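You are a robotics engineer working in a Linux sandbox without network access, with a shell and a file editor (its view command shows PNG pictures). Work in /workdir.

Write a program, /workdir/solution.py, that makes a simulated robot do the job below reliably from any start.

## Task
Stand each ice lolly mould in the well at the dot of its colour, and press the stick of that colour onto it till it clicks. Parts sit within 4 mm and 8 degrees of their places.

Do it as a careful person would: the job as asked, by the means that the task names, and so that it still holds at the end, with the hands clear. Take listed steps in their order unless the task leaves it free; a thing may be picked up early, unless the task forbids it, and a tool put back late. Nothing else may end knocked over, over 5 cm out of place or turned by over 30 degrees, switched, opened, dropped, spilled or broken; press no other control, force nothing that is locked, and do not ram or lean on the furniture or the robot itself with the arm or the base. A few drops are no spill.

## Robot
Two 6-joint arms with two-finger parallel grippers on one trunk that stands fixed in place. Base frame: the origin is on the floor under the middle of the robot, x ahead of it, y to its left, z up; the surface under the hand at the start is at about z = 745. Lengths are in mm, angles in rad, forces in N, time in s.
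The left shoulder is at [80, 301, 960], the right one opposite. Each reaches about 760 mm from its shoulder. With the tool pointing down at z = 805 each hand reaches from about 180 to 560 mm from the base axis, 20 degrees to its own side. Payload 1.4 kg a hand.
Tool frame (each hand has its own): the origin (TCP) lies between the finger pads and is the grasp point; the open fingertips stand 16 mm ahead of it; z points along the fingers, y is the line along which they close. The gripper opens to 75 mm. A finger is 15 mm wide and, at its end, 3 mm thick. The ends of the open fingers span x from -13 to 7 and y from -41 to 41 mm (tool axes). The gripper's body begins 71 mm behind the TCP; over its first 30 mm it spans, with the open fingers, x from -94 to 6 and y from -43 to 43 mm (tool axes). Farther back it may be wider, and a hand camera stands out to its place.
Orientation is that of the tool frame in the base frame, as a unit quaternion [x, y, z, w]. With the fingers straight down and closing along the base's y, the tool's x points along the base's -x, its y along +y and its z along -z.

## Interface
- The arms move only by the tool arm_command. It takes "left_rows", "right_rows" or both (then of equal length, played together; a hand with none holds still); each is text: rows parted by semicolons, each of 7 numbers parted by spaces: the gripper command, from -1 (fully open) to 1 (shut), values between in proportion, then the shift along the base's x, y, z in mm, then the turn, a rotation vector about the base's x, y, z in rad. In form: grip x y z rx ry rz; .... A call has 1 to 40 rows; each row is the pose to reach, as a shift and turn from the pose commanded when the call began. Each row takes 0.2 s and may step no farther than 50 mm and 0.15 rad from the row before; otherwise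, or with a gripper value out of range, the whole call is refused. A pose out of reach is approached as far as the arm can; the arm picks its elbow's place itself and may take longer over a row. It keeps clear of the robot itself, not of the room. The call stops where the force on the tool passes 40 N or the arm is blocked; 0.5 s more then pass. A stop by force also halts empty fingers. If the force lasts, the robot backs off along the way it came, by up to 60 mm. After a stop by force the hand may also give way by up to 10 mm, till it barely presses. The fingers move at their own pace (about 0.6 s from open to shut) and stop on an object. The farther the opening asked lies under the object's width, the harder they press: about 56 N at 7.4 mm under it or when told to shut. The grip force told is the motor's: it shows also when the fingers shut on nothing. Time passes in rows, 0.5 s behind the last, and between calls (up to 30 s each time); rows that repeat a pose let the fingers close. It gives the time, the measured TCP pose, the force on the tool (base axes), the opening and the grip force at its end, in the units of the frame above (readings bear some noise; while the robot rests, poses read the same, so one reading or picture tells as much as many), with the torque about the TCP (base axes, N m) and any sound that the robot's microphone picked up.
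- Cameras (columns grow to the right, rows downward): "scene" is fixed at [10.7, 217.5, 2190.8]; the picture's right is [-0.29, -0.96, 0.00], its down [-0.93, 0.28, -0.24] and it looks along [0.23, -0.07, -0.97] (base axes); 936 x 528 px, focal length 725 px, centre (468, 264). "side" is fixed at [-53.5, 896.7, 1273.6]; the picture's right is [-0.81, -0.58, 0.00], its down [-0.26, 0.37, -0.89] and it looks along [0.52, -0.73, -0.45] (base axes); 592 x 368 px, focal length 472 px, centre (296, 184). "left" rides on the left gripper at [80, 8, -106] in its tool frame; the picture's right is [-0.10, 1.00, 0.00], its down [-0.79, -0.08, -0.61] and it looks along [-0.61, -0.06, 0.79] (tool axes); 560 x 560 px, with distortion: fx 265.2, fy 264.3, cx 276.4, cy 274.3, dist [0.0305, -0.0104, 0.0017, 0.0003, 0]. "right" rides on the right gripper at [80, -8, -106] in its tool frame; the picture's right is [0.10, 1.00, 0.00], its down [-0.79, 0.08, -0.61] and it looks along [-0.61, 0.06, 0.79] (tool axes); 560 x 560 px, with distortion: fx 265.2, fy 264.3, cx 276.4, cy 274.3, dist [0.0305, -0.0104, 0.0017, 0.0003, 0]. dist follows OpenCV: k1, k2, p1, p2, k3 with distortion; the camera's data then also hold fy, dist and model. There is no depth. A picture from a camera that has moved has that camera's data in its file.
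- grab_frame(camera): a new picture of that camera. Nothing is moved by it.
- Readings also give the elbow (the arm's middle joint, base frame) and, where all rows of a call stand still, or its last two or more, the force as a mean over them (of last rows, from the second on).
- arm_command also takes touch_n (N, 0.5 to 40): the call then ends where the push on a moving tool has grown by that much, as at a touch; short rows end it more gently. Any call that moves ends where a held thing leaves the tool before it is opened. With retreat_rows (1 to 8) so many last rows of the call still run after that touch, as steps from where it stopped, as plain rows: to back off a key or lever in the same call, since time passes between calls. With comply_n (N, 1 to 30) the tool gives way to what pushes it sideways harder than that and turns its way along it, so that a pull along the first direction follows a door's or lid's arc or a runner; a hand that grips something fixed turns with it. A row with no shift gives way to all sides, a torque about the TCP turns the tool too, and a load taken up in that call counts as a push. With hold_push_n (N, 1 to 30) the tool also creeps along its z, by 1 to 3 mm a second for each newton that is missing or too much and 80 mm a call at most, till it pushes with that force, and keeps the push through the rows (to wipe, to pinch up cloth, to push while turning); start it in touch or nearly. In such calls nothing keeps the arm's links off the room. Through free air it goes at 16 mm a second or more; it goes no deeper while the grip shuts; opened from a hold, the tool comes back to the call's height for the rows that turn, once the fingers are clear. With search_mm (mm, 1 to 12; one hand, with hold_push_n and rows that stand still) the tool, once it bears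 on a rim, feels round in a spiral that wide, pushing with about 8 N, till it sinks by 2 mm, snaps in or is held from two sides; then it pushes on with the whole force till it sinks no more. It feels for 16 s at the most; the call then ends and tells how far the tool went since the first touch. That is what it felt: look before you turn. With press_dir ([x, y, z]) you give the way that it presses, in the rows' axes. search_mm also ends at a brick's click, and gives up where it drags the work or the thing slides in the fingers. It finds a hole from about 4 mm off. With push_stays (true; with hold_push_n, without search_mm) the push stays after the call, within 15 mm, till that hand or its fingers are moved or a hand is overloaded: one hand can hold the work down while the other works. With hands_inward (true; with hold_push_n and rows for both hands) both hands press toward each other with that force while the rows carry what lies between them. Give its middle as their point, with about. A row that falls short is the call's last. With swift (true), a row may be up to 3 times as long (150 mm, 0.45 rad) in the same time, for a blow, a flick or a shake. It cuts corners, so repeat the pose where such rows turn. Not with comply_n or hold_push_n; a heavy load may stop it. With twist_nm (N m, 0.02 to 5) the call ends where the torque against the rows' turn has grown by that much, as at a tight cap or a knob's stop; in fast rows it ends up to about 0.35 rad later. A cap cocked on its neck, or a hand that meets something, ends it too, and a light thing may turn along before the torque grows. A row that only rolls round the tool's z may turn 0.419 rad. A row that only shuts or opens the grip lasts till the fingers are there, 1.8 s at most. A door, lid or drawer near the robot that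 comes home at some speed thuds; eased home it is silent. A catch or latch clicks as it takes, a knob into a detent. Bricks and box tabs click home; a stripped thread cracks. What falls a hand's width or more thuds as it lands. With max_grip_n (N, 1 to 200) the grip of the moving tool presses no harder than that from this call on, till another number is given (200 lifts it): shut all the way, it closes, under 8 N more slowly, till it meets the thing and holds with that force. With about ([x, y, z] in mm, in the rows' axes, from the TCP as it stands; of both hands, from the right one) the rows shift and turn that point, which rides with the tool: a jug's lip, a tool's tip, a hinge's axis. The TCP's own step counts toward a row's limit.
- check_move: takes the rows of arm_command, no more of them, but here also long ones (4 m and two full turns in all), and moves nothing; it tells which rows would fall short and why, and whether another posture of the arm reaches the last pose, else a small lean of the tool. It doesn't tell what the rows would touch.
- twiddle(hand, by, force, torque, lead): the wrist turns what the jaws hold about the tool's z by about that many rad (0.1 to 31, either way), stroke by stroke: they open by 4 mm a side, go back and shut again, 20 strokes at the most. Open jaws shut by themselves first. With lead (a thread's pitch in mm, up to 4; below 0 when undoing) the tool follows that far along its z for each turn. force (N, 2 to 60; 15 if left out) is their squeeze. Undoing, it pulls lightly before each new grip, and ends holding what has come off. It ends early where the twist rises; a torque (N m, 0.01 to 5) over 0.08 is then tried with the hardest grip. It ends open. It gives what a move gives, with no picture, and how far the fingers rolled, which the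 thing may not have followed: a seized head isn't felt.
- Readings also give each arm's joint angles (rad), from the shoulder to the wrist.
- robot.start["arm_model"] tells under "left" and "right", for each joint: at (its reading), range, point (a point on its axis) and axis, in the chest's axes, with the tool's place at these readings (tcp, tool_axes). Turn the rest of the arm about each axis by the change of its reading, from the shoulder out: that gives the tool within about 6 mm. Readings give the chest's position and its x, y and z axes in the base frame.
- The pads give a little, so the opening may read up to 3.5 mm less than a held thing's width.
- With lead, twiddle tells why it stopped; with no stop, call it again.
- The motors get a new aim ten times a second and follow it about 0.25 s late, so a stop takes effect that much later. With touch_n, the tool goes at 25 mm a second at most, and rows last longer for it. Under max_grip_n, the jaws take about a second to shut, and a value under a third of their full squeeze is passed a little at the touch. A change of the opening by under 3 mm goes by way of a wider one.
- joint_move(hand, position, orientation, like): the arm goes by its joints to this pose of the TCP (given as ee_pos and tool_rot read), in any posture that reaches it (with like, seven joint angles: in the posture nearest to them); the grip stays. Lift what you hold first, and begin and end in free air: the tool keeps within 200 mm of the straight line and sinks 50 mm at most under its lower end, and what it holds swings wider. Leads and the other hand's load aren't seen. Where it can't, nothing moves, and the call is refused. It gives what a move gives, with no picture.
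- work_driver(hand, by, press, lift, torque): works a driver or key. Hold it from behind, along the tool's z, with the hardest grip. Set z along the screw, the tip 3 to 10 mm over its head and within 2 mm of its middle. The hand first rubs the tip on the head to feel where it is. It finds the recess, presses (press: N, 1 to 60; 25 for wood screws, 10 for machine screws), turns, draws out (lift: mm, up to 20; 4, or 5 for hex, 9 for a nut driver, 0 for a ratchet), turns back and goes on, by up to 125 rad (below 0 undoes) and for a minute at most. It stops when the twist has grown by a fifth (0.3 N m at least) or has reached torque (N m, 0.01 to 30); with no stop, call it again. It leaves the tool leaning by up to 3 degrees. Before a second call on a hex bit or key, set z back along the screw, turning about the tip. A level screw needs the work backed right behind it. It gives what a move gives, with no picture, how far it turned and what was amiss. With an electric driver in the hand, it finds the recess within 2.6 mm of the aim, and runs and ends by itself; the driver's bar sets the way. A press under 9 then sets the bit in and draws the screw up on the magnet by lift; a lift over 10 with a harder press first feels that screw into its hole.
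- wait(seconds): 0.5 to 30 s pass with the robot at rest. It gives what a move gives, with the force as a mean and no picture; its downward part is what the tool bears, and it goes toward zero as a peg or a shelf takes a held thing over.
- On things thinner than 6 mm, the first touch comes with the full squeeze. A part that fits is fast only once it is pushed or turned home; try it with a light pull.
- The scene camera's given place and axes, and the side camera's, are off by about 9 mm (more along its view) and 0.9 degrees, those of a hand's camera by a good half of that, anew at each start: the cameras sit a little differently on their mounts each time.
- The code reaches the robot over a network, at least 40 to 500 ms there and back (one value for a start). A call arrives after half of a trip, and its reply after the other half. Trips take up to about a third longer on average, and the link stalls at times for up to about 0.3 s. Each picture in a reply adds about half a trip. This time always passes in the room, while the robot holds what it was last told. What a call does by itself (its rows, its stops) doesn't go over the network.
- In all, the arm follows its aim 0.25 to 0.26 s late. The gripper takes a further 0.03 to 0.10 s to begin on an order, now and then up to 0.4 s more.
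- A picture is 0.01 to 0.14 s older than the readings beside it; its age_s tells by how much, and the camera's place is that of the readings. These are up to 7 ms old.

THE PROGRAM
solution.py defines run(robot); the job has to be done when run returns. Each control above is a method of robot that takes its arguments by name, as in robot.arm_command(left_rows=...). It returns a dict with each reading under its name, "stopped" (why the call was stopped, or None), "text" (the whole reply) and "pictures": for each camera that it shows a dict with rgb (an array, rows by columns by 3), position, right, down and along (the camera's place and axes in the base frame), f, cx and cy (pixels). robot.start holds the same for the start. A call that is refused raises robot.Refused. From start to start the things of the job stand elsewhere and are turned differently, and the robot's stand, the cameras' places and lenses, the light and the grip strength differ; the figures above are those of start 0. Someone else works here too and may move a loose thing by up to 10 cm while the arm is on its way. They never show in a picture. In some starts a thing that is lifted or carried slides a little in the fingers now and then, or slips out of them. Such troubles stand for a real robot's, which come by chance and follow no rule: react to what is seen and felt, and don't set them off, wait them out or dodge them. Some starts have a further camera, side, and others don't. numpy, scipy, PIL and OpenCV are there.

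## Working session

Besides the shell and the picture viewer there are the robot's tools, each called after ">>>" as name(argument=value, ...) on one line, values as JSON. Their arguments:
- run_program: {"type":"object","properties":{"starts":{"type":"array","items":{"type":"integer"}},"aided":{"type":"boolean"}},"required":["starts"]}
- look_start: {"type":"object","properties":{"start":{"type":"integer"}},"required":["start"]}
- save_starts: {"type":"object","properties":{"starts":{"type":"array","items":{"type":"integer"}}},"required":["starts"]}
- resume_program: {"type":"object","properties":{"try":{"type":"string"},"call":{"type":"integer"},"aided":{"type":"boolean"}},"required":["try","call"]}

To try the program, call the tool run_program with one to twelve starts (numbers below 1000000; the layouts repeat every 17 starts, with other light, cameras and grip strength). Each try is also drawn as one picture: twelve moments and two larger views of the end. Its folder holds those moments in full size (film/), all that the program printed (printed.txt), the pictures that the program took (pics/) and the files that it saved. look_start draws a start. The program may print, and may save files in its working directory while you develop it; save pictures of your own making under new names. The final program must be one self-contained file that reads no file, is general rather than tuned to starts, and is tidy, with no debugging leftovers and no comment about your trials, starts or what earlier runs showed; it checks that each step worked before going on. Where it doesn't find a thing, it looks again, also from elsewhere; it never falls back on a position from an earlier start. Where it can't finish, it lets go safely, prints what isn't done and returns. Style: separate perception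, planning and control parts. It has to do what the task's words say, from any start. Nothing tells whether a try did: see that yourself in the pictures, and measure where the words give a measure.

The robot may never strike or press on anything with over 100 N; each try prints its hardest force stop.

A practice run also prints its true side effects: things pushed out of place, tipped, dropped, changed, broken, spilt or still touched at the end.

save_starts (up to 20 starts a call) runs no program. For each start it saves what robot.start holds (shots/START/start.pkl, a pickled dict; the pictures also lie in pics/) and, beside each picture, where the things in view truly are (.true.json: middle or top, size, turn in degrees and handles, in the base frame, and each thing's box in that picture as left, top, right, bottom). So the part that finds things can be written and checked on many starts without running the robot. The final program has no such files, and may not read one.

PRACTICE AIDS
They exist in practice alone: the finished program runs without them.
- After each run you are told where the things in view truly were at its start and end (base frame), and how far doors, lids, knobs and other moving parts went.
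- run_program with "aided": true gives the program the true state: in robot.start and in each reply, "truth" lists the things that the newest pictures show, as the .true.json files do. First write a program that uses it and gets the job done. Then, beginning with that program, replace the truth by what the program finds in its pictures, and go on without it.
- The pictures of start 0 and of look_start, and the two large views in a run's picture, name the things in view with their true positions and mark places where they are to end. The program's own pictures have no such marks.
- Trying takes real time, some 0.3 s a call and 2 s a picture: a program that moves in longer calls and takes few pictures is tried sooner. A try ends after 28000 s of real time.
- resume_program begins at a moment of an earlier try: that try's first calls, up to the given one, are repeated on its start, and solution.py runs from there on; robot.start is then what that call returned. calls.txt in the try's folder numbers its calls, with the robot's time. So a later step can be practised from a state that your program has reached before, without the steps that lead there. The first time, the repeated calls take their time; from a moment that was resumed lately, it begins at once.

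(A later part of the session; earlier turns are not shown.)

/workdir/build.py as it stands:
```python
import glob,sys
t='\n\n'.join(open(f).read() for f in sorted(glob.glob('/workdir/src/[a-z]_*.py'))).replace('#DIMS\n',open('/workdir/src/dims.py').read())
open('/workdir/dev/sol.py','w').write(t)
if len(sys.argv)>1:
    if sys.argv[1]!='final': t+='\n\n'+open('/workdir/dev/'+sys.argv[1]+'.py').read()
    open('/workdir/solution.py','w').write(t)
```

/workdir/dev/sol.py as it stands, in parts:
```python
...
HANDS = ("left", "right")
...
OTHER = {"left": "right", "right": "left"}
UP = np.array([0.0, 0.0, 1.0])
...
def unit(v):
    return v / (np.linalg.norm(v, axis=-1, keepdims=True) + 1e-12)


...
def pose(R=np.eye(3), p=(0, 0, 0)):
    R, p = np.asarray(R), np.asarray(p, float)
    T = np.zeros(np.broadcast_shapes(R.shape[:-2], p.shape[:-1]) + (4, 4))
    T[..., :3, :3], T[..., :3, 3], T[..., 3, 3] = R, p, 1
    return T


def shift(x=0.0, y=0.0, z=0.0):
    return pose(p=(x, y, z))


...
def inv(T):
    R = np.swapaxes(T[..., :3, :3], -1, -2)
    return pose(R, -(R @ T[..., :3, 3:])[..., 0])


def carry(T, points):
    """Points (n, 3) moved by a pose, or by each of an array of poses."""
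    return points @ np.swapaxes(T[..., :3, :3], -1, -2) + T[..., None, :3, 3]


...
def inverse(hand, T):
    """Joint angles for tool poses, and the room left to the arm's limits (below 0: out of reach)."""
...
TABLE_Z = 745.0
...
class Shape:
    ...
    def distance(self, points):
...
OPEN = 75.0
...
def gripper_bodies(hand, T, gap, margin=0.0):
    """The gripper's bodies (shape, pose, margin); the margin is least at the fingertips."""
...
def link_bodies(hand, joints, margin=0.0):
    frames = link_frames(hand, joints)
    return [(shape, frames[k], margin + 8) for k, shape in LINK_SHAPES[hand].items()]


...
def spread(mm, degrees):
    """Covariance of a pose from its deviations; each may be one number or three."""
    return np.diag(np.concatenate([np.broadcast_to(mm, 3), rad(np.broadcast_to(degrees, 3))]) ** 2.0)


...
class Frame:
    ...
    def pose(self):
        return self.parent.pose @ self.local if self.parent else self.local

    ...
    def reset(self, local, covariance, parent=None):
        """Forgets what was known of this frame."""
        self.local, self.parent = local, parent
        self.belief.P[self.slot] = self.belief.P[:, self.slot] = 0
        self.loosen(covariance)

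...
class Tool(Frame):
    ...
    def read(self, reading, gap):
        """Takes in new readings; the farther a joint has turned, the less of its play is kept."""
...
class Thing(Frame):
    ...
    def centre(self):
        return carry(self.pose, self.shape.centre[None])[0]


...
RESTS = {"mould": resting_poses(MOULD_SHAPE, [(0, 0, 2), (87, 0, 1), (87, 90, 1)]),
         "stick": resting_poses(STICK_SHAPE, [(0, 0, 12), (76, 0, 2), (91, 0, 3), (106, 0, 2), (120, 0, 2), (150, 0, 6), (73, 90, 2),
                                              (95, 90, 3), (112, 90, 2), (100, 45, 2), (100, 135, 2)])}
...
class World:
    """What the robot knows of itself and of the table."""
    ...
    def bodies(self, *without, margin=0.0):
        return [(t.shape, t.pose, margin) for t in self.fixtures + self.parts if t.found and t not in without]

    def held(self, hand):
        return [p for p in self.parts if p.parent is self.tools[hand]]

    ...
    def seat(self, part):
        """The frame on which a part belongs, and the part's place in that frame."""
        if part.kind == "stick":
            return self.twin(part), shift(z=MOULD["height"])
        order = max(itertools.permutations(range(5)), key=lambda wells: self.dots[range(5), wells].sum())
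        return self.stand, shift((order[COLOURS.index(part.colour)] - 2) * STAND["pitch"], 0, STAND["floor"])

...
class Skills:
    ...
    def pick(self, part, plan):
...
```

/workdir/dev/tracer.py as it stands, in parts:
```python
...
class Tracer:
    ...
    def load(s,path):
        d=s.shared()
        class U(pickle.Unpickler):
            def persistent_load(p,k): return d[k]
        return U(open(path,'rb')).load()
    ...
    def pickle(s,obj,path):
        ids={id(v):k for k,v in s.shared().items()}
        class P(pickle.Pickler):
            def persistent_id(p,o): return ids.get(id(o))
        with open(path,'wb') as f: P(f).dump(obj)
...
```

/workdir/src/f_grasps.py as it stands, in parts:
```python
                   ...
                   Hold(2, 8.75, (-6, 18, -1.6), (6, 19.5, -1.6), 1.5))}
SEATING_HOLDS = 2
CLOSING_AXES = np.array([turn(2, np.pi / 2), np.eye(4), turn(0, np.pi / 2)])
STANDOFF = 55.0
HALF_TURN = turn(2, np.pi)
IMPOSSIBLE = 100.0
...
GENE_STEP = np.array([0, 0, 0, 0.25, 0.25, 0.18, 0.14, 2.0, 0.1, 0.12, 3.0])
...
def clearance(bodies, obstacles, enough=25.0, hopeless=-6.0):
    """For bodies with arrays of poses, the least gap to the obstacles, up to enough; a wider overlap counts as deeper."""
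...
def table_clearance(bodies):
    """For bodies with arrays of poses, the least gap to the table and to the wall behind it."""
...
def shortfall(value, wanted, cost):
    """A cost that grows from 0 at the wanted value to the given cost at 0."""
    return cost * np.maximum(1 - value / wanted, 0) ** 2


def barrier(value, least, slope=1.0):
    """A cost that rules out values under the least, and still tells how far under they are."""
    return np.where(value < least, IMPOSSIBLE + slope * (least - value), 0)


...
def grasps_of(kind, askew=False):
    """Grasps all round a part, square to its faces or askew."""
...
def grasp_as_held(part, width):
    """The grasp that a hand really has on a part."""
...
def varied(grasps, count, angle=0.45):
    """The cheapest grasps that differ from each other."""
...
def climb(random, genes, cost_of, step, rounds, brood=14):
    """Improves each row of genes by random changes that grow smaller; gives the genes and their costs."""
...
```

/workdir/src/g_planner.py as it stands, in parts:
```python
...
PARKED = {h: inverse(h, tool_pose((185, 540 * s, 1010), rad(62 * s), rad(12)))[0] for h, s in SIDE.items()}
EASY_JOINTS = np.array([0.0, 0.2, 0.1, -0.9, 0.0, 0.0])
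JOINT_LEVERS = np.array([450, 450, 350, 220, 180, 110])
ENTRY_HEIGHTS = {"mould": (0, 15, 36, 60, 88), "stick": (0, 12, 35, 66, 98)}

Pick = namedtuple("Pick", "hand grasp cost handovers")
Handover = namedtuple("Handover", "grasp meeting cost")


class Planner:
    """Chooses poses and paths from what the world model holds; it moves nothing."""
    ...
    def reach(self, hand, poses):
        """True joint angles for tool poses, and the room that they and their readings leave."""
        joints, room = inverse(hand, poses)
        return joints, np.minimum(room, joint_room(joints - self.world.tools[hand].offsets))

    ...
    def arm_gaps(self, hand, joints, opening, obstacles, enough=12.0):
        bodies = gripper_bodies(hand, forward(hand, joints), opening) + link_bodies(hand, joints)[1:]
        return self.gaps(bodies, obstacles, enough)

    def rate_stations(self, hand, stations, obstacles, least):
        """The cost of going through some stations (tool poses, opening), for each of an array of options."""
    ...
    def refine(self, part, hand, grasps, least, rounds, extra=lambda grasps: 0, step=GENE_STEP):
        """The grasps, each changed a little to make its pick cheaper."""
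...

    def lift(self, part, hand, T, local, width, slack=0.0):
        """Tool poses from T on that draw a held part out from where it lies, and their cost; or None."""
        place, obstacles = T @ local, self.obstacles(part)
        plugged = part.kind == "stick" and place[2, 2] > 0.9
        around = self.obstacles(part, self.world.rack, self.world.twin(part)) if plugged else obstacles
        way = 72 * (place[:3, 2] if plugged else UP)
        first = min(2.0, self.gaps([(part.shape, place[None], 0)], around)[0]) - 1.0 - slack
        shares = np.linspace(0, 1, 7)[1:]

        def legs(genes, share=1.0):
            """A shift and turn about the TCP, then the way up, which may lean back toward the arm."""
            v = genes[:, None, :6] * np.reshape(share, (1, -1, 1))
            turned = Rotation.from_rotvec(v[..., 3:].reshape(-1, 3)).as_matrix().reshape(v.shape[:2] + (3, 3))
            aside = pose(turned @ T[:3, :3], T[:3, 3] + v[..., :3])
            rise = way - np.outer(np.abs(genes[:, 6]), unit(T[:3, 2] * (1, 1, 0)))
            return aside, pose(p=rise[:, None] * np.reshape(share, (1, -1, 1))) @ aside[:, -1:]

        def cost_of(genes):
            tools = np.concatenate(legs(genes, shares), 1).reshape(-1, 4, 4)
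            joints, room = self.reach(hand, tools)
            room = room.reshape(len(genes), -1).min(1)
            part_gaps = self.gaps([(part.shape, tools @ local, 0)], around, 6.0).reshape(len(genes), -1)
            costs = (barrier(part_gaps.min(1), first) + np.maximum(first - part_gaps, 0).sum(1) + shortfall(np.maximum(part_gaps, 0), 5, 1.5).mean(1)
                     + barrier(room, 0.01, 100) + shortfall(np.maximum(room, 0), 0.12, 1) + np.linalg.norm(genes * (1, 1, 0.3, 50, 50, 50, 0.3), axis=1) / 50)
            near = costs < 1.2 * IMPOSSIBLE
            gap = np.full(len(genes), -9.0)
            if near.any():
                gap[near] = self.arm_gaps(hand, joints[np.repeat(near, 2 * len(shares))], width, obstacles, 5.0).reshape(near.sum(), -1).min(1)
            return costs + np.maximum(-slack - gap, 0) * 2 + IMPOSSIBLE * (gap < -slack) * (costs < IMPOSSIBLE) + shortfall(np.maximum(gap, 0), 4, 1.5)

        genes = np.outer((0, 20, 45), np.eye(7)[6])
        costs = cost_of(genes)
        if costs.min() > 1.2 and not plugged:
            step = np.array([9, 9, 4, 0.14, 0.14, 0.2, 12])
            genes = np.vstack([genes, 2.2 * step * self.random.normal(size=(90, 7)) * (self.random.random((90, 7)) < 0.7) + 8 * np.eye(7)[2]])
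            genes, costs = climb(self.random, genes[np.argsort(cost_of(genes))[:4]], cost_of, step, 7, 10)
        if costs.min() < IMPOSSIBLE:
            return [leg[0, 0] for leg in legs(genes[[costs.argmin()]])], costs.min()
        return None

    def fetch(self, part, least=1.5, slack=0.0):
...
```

```bash
cd /workdir; cat > /tmp/np2.py <<'E'
p='/workdir/src/g_planner.py';s=open(p).read()
a=s.index('    def lift(')
s=s[:a]+'''    def lift(self, part, hand, T, local, width, slack=0.0):
        """Tool poses from T on that draw a held part out from where it lies, and their cost; or None.

        The genes are two shifts and turns about the TCP, and how far the way up then leans back toward the arm.
        """
        place, obstacles = T @ local, self.obstacles(part)
        plugged = part.kind == "stick" and place[2, 2] > 0.9
        around = self.obstacles(part, self.world.rack) if plugged else obstacles
        way = 74 * (place[:3, 2] if plugged else UP)
        least = min(2.0, self.gaps([(part.shape, place[None], 0)], around)[0]) - 1.0 - slack

        def legs(genes, counts):
            found = [np.broadcast_to(T, (len(genes), 1, 4, 4))]
            rise = np.c_[way - np.outer(np.abs(genes[:, 12]), unit(T[:3, 2] * (1, 1, 0))), np.zeros((len(genes), 3))]
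            for move, count in zip((genes[:, :6], genes[:, 6:12], rise), counts):
                v, start = move[:, None] * np.linspace(0, 1, count + 1)[1:, None], found[-1][:, -1:]
                turned = Rotation.from_rotvec(v[..., 3:].reshape(-1, 3)).as_matrix().reshape(-1, count, 3, 3)
                found.append(pose(turned @ start[..., :3, :3], start[..., :3, 3] + v[..., :3]))
            return np.concatenate(found[1:], 1)

        def cost_of(genes):
            tools = legs(genes, (6, 6, 14))
            joints, room = self.reach(hand, tools[:, 1::2])
            part_gaps = self.gaps([(part.shape, tools.reshape(-1, 4, 4) @ local, 0)], around, 5.0).reshape(len(genes), -1)
            gaps = self.arm_gaps(hand, joints.reshape(-1, 6), width, obstacles, 4.0).reshape(len(genes), -1)
            faults = (np.maximum(least - part_gaps, 0).sum(1) + np.maximum(-slack - gaps, 0).sum(1) + 200 * np.maximum(0.01 - room, 0).sum(1))
            return (barrier(-faults, 0) + shortfall(np.maximum(part_gaps, 0), 5, 2).mean(1) + shortfall(np.maximum(gaps, 0), 4, 2).mean(1)
                    + shortfall(np.maximum(room.min(1), 0), 0.12, 1) + np.linalg.norm(genes / LIFT_STEP, axis=1) / 8)

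        genes = np.outer((0, 20, 45), np.eye(13)[12])
        costs = cost_of(genes)
        for count, rounds in ((3, 5), (6, 14)):
            if costs.min() > (1.2 if count == 3 else IMPOSSIBLE) and not plugged:
                tried = 2 * LIFT_STEP * self.random.normal(size=(30 * count, 13)) * (self.random.random((30 * count, 13)) < 0.5)
                genes = np.vstack([genes, tried + 9 * np.eye(13)[2]])
                genes, costs = climb(self.random, genes[np.argsort(cost_of(genes))[:count]], cost_of, LIFT_STEP, rounds, 10)
        return (legs(genes[[costs.argmin()]], (1, 1, 1))[0], costs.min()) if costs.min() < IMPOSSIBLE else None

    def options(self, part, hand, effort, finals):
        """Good grasps for a hand on a part, each with what it is likely to cost to get the part onto its seat."""
        least = LEAST_GAPS[effort]
        picks = np.concatenate([self.picks(part, hand, askew, least) for askew in (False, True)])
        if not len(picks):
            return picks
        seeds = varied(picks, 10)
        if effort:
            seeds = varied(self.refine(part, hand, varied(picks, 70, 0.3), least, 10, step=1.6 * GENE_STEP), 16, 0.2)
        if not finals:
            return self.refine(part, hand, seeds, least, 8)
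        best = {h: grasps["cost"].min() if len(grasps) else IMPOSSIBLE for h, grasps in finals.items()}

        def onward(grasps):
            passed = np.where(np.isin(grasps["hold"], PASSING_HOLDS[part.kind]), HANDOVER_COST + best[OTHER[hand]], IMPOSSIBLE)
            return np.minimum(self.seatings(part, hand, grasps)[0], np.minimum(passed, ASIDE_COST + min(best.values())))

        picks = picks[picks["cost"] < 1.03 * IMPOSSIBLE]
        if len(picks):
            picks["cost"] += onward(picks)
        return self.refine(part, hand, np.concatenate([seeds, varied(picks, 6)]), least, 8, onward)

    def fetch(self, part, effort=0, aside=False):
        """The best pick of a part that leads on to its seat, or only out of the way; or None."""
        finals = None if aside else {h: self.finals(part, h) for h in HANDS}
        options = [(h, grasp) for h in HANDS if not self.world.held(h) for grasp in varied(self.options(part, h, effort, finals), 6, 0.3)]
        best = None
        for hand, grasp in sorted(options, key=lambda option: option[1]["cost"])[:8]:
            if grasp["cost"] + 0.5 > (best.cost if best else IMPOSSIBLE):
                break
            lift = self.lift(part, hand, part.pose @ grasp["pose"], inv(grasp["pose"]), grasp["width"], 0.5 - LEAST_GAPS[effort])
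            if lift and (best is None or grasp["cost"] + lift[1] < best.cost):
                best = Pick(hand, grasp, grasp["cost"] + lift[1], LEAST_GAPS[effort])
        return best

    def adjust(self, part, pick):
        """A pick's grasp, fitted to what a near look has shown; or None."""
        genes = pick.grasp["genes"]
        grasp = self.refine(part, pick.hand, pick.grasp[None], pick.least - 0.5, 6,
                            lambda grasps: 0.15 * (((grasps["genes"] - genes) / (GENE_STEP + 1e-9)) ** 2).sum(1), 0.5 * GENE_STEP)[0]
        return grasp if grasp["cost"] < IMPOSSIBLE else None

    # ---- putting down

    def seatings(self, part, hand, grasps, least=1.5):
        """For each grasp, the cost of setting the part on its seat and which way round it then goes."""
        frame, local = self.world.seat(part)
        costs = np.full((2, len(grasps)), 2 * IMPOSSIBLE)
        fit = (grasps["hold"] < SEATING_HOLDS) & (grasps["held"][:, 2, 2] < -0.2)
        for k, way in enumerate(WAYS_ROUND if fit.any() else ()):
            tools, width = frame.pose @ local @ way @ grasps["held"][fit], grasps["width"][fit]
            stations = [(tools, width + SPARE)] + [(shift(z=h) @ tools, width) for h in (35, ENTRY_HEIGHT[part.kind])]
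            stations += [(tools @ shift(z=-back), width + SPARE) for back in (15, 40)]
            lean = np.arccos(np.clip(-tools[:, 2, 2], -1, 1))
            costs[k, fit] = self.rate_stations(hand, stations, self.obstacles(part), least) + 1.5 * lean ** 2 + 1.5 * grasps["hold"][fit]
        return costs.min(0), costs.argmin(0)

    def finals(self, part, hand):
        """The grasps with which a hand can set a part on its seat, with their costs."""
        grasps = grasps_of(part.kind)
        grasps = varied(grasps[grasps["hold"] < SEATING_HOLDS], 150, 0.12)
        grasps["cost"] += self.seatings(part, hand, grasps)[0]
        return grasps[grasps["cost"] < IMPOSSIBLE]

    def in_the_way(self, part):
        """The loose parts that lie where a part has to go."""
        frame, local = self.world.seat(part)
        path = [(part.shape, np.array([frame.pose @ local @ shift(z=z) for z in (0, 35, 70)]), 0)]
        return [other for other in self.world.parts if other.found and other is not part and other.parent is None
                and clearance(path, [(other.shape, other.pose, 0)]).min() < 14]

    def free_place(self, part, hand, grasp):
        """A resting pose for a held part on a free spot of the table that both hands reach; or None."""
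        rests = RESTS[part.kind]
        if part.kind == "stick":
            rests = rests[np.abs(rests[:, 2, 2]) < 0.5]
        rests = np.concatenate([rests, HALF_TURN @ rests, rests @ HALF_TURN])
        spots = np.array(list(itertools.product(range(250, 460, 40), range(-360, 480, 40), [0])), float)
        for shape, T, _ in self.world.bodies(part):
            spots = spots[shape.distance(carry(inv(T), spots + (TABLE_Z + 15) * UP)) > 68]
        poses = (pose(p=spots)[:, None] @ rests).reshape(-1, 4, 4)
        poses[:, 2, 3] += TABLE_Z + 1 - carry(poses, part.shape.corners[::2])[..., 2].min(1)
        centres = carry(poses, part.shape.centre[None])[:, 0]
        poses[:, :2, 3] += poses[:, :2, 3] - centres[:, :2]
        costs = np.linalg.norm(centres[:, :2] - (350, 0.5 * self.world.stand.pose[1, 3]), axis=1) / 90
        costs += (centres[:, 2] - TABLE_Z) / 4 if part.kind == "stick" else 8 * (poses[:, 2, 2] < 0.9)
        costs += barrier(self.reach(hand, poses @ grasp["held"])[1], 0.1)
        order = np.argsort(costs)[:min(6000, (costs < IMPOSSIBLE).sum())]
        order = order[table_clearance(gripper_bodies(hand, poses[order] @ grasp["held"], grasp["width"] + 16)) > 0][:300]
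        if not len(order):
            return None
        tools = poses[order] @ grasp["held"]
        stations = [(T, grasp["width"] + 16) for T in (tools, shift(z=50) @ tools, tools @ shift(z=-40))]
        costs = costs[order] + self.rate_stations(hand, stations, self.obstacles(part), 0)
        return poses[order[costs.argmin()]] if costs.min() < IMPOSSIBLE else None

    # ---- from one hand to the other

    def takers(self, hand, grasp, options):
        """Those options for the other hand that keep clear of a hand's grasp, coming and going."""
        options = options[options["held"][:, :3, 2] @ grasp["held"][:3, 2] < 0.4]
        options["opening"] = np.minimum(options["width"] + 20, OPEN)
        gap = np.full(len(options), 12.0)
        for back, away in ((0, 0), (20, 0), (STANDOFF, 0), (0, 20), (0, 45)):
            alive = gap > 3
            if alive.any():
                giving = gripper_bodies(hand, grasp["held"] @ shift(z=-away), grasp["width"] + (0 if back else 14))
                taking = gripper_bodies(OTHER[hand], options["held"][alive] @ shift(z=-back), options["width" if away else "opening"][alive])
                gap[alive] = np.minimum(gap[alive], clearance(taking, giving, 12.0, 3))
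        options["cost"] += shortfall(gap, 11, 5)
        return options[gap > 3]

    def meeting(self, part, hand, grasp, taken):
        """A pose of the part in the air where both hands can hold it, and its cost; or None."""
        places = np.array(list(itertools.product((320, 390), (-90, 0, 90), (880, 940))), float)
        poses = (pose(p=places)[:, None] @ self.turns).reshape(-1, 4, 4)
        costs = (poses[:, 2, 3] - 880) / 200
        holds = ((hand, grasp["held"]), (OTHER[hand], taken["held"]))
        for (h, G), back in itertools.product(holds, (0, STANDOFF)):
            joints, room = self.reach(h, poses @ G @ shift(z=-back))
            costs = costs + 0.3 * (((joints - EASY_JOINTS) / (3, 2, 2, 1.5, 1.3, 2.2)) ** 2).sum(1)
            poses, costs = poses[room > 0.15], costs[room > 0.15]
        order = np.argsort(costs)[:80]
        if not len(order):
            return None
        poses, costs, obstacles, arms = poses[order], costs[order], self.obstacles(part), {}
        for h, G in holds:
            joints = inverse(h, poses @ G)[0]
            arms[h] = (gripper_bodies(h, poses @ G, 40.0), link_bodies(h, joints))
            for back in (0, STANDOFF):
                costs += barrier(self.arm_gaps(h, inverse(h, poses @ G @ shift(z=-back))[0], 50.0, obstacles, 25.0), 20)
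        for h in HANDS:
            costs += barrier(clearance(arms[h][1], arms[OTHER[h]][0] + arms[OTHER[h]][1]), 15)
        return (poses[costs.argmin()], costs.min()) if costs.min() < IMPOSSIBLE else None

    def handover(self, part, hand, grasp, count, finals):
        """The first of so many hand-overs that end in a grasp fit for the seat; or None."""
        options = finals[OTHER[hand]]
        if count > 1:
            spare = grasps_of(part.kind)
            options = varied(spare[np.isin(spare["hold"], PASSING_HOLDS[part.kind])], 120, 0.4)
        best = None
        for taken in varied(self.takers(hand, grasp, options), 4, 0.5):
            if best and taken["cost"] + HANDOVER_COST > best.cost:
                break
            rest = self.handover(part, OTHER[hand], taken, count - 1, finals) if count > 1 else Handover(None, None, 0)
            meeting = rest and self.meeting(part, hand, grasp, taken)
            if meeting:
                found = Handover(taken, meeting[0], HANDOVER_COST - 1 + taken["cost"] + 0.5 * meeting[1] + rest.cost)
                best = found if best is None or found.cost < best.cost else best
        return best

    def onward(self, part, hand, aside=False):
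        """What to do next with a held part: a Seating, a Handover or a Laying; or None."""
        grasp, moves = grasp_as_held(part, self.world.tools[hand].gap + 1), []
        if not aside:
            costs, ways = self.seatings(part, hand, grasp[None], 0.0)
            if costs[0] < IMPOSSIBLE:
                return Seating(WAYS_ROUND[ways[0]], costs[0])
            finals = {h: self.finals(part, h) for h in HANDS}
            for count in (1, 2) if part.kind == "stick" or part.pose[2, 2] < 0.9 else ():
                move = None if moves else self.handover(part, hand, grasp, count, finals)
                moves += [move] * bool(move)
        if not moves:
            place = self.free_place(part, hand, grasp)
            moves += [Laying(place, ASIDE_COST)] * (place is not None)
        return moves[0] if moves else None
'''
s=s.replace('''ENTRY_HEIGHTS = {"mould": (0, 15, 36, 60, 88), "stick": (0, 12, 35, 66, 98)}
''','''ENTRY_HEIGHT = {"mould": 88.0, "stick": 98.0}
WAYS_ROUND = (np.eye(4), HALF_TURN)
SPARE = 10.0
LEAST_GAPS = (1.5, 0.5, -1.5)
HANDOVER_COST, ASIDE_COST = 4.0, 8.0
LIFT_STEP = np.array([8, 8, 5, 0.14, 0.14, 0.2] * 2 + [14])
''').replace('''Pick = namedtuple("Pick", "hand grasp cost handovers")
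Handover = namedtuple("Handover", "grasp meeting cost")
''','''Pick = namedtuple("Pick", "hand grasp cost least")
Seating = namedtuple("Seating", "way cost")
Handover = namedtuple("Handover", "grasp meeting cost")
Laying = namedtuple("Laying", "place cost")
''')
open(p,'w').write(s)
p='/workdir/src/f_grasps.py';s=open(p).read()
s=s.replace("SEATING_HOLDS = 2\n",'SEATING_HOLDS = 2\nPASSING_HOLDS = {"mould": (2, 3), "stick": (4, 5)}\n')
open(p,'w').write(s)
E
python3 /tmp/np2.py; python3 build.py; cd dev; cat > t12.py <<'E'
from viz import *
def mkworld(lay):
    S=pickle.load(open(f'/workdir/dev/state{lay}.pkl','rb'));w=World();w.surveyed=True;w.dots=np.eye(5)
    for h in HANDS: w.tools[h].read(PARKED[h],75)
    for t in w.fixtures+w.parts: t.reset(S[str(t)],spread(1,1));t.found=t.sure=True
    return w
def desc(g):
    q=g['genes'];return 'h%d m%.0f'%(g['hold'],np.degrees(np.hypot(q[8],q[9])))
def simulate(w,P,t,p,aside=False):
    s=''
    for rep in range(3):
        h,g=p.hand,p.grasp;s+=f'{h[0]} {desc(g)} c{p.cost:.0f}';T=shift(z=74)@t.pose@g['pose']
        for k in range(4):
            w.tools[h].read(inverse(h,T)[0],g['width']-1);t.reset(inv(g['held']),spread(1,1),w.tools[h]);m=P.onward(t,h,aside);w.tools[h].read(PARKED[h],75)
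            if m is None: return s+' STUCK'
            if isinstance(m,Seating): return s+f' S{m.cost:.0f}'
            if isinstance(m,Laying): t.reset(m.place,spread(1,1));s+=f' L{m.place[:2,3].round()} ';break
            h,g=OTHER[h],m.grasp;T=m.meeting@g['held'];s+=f' H{m.cost:.0f}'
        if aside: return s
        p=P.fetch(t)
        if not p: return s+' NONE'
    return s+' LOOP'
if __name__=='__main__':
  for lay in map(int,sys.argv[1:]):
    w=mkworld(lay);P=Planner(w);out=[];T0=time.time()
    for m in w.moulds.values():
        for t in P.in_the_way(m):
            p=P.fetch(t,0,True) or P.fetch(t,1,True);out.append(f'aside {t} '+(simulate(w,P,t,p,True) if p else 'NONE'))
    for group in (w.moulds,w.sticks):
        todo=list(group.values())
        while todo:
            for e,t in itertools.product((0,1,2),todo):
                p=P.fetch(t,e)
                if p: break
            s=simulate(w,P,t,p) if p else 'NONE'
            if t.kind=='stick' or 'L' in s or 'N' in s or p.cost>5: out.append(f"{t.colour[0]}{t.kind[0]}{'!'*e}:{s}")
            todo.remove(t);f,l=w.seat(t);t.reset(l,spread(1,1),f)
    print(lay,' | '.join(out),f'{time.time()-T0:.0f}s',flush=True)
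E
export OMP_NUM_THREADS=1 OPENBLAS_NUM_THREADS=1; (timeout 570 python3 t12.py 0 1 2 3 4 5 6 7 8 > /tmp/o1 2>&1 & timeout 570 python3 t12.py 9 10 11 12 13 14 15 16 > /tmp/o2 2>&1; wait); cat /tmp/o1 /tmp/o2
```

```text
0 rs:r h5 m10 c7 H4 S0 | os:l h0 m7 c2 S1 | ys:r h4 m0 c6 H4 S0 | gs:r h5 m1 c6 H4 S0 | bs:l h0 m6 c1 S1 27s
1 rs:l h1 m1 c7 S4 | os:r h5 m11 c7 H4 S0 | ys:r h5 m6 c7 H4 S0 | gs:r h5 m2 c7 H5 S1 | bs:l h0 m0 c2 S1 21s
2 rs:r h2 m0 c11 H4 S1 | os:r h5 m8 c7 H6 S3 | ys:r h0 m32 c9 S4 | gs:r h5 m1 c7 H5 S1 | bs:r h0 m1 c1 S0 22s
3 rm:l h1 m4 c5 S2 | rs:l h1 m6 c4 S2 | os:r h5 m13 c10 H7 S2 | ys:r h5 m1 c6 H5 S1 | gs:r h5 m1 c7 H6 S2 | bs:r h5 m2 c7 H4 S0 23s
4 rs:r h0 m1 c1 S0 | os:r h6 m35 c19 H5 S1 | ys:r h5 m1 c6 H4 S0 | gs:r h4 m12 c8 H5 S0 | bs:r h0 m0 c3 S2 28s
5 rs:l h0 m5 c1 S0 | os:r h5 m2 c7 H4 S0 | ys:l h0 m7 c2 S1 | gs:r h4 m5 c7 H4 S0 | bs:r h1 m11 c13 H9 H5 S2 31s
6 rs:r h5 m1 c6 H4 S0 | os:l h0 m7 c3 S2 | ys:r h4 m16 c11 H5 S0 | gs:r h4 m23 c10 H4 S1 | bs:l h4 m33 c12 L[322. 120.] r h4 m4 c7 H5 S2 27s
7 rs:r h5 m1 c6 H4 S0 | os:r h4 m17 c8 H4 S0 | ys:r h5 m2 c8 H4 S0 | gs:r h5 m29 c10 H5 S1 | bs:l h1 m23 c14 H9 H5 S1 23s
8 rs:r h5 m1 c6 H4 S0 | os:r h5 m4 c8 H4 S0 | ys:r h5 m2 c6 H4 S0 | gs:r h4 m5 c7 H5 S1 | bs!:r h4 m38 c16 H5 S1 23s
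9 rm:l h0 m40 c8 S1 | rs:l h0 m2 c1 S0 | os:r h5 m4 c7 H7 S2 | ys:r h5 m0 c6 H4 S0 | gs:l h3 m17 c13 H9 S4 | bs:r h5 m2 c7 H4 S0 23s
10 rs:r h5 m1 c6 H4 S0 | os:l h0 m12 c3 S2 | ys:r h5 m0 c6 H4 S0 | gs:r h5 m2 c7 H4 S0 | bs:r h0 m2 c1 S1 22s
11 rs:r h4 m20 c9 H4 S0 | os:l h0 m3 c2 S2 | ys:r h5 m0 c6 H4 S0 | gs:r h5 m3 c7 H4 S0 | bs:l h2 m5 c13 H7 S3 19s
12 rm:l h0 m22 c5 S2 | rs:r h4 m3 c8 H5 S0 | os:l h0 m12 c3 S1 | gs:l h0 m0 c2 S0 | bs:l h0 m9 c2 S1 | ys!!:r h6 m9 c19 H6 S1 32s
13 rs:l h0 m3 c1 S1 | os:l h0 m8 c2 S1 | ys:r h5 m1 c6 H4 S0 | gs:r h5 m4 c6 H4 S0 | bs:r h5 m16 c13 H6 S2 31s
14 rs:l h0 m3 c1 S0 | os:r h2 m14 c12 H4 S0 | ys:r h5 m1 c6 H4 S0 | gs:r h5 m2 c7 H4 S0 | bs!:r h5 m13 c13 H5 S1 26s
15 aside green stick r h4 m1 c2 L[324.  74.]  | rs:l h0 m4 c1 S0 | ys:l h0 m2 c1 S0 | gs:l h0 m8 c4 S3 | bs:r h6 m5 c15 H5 S1 | os!!:NONE 34s
16 aside green stick l h5 m1 c2 L[325. 115.]  | rs:l h1 m2 c11 H8 H4 S0 | os:r h1 m20 c16 L[254.   7.] l h0 m30 c6 S0 | ys:r h5 m1 c6 H4 S0 | gs:r h5 m1 c6 H4 S0 | bs:l h2 m16 c14 H6 S3 30s
```

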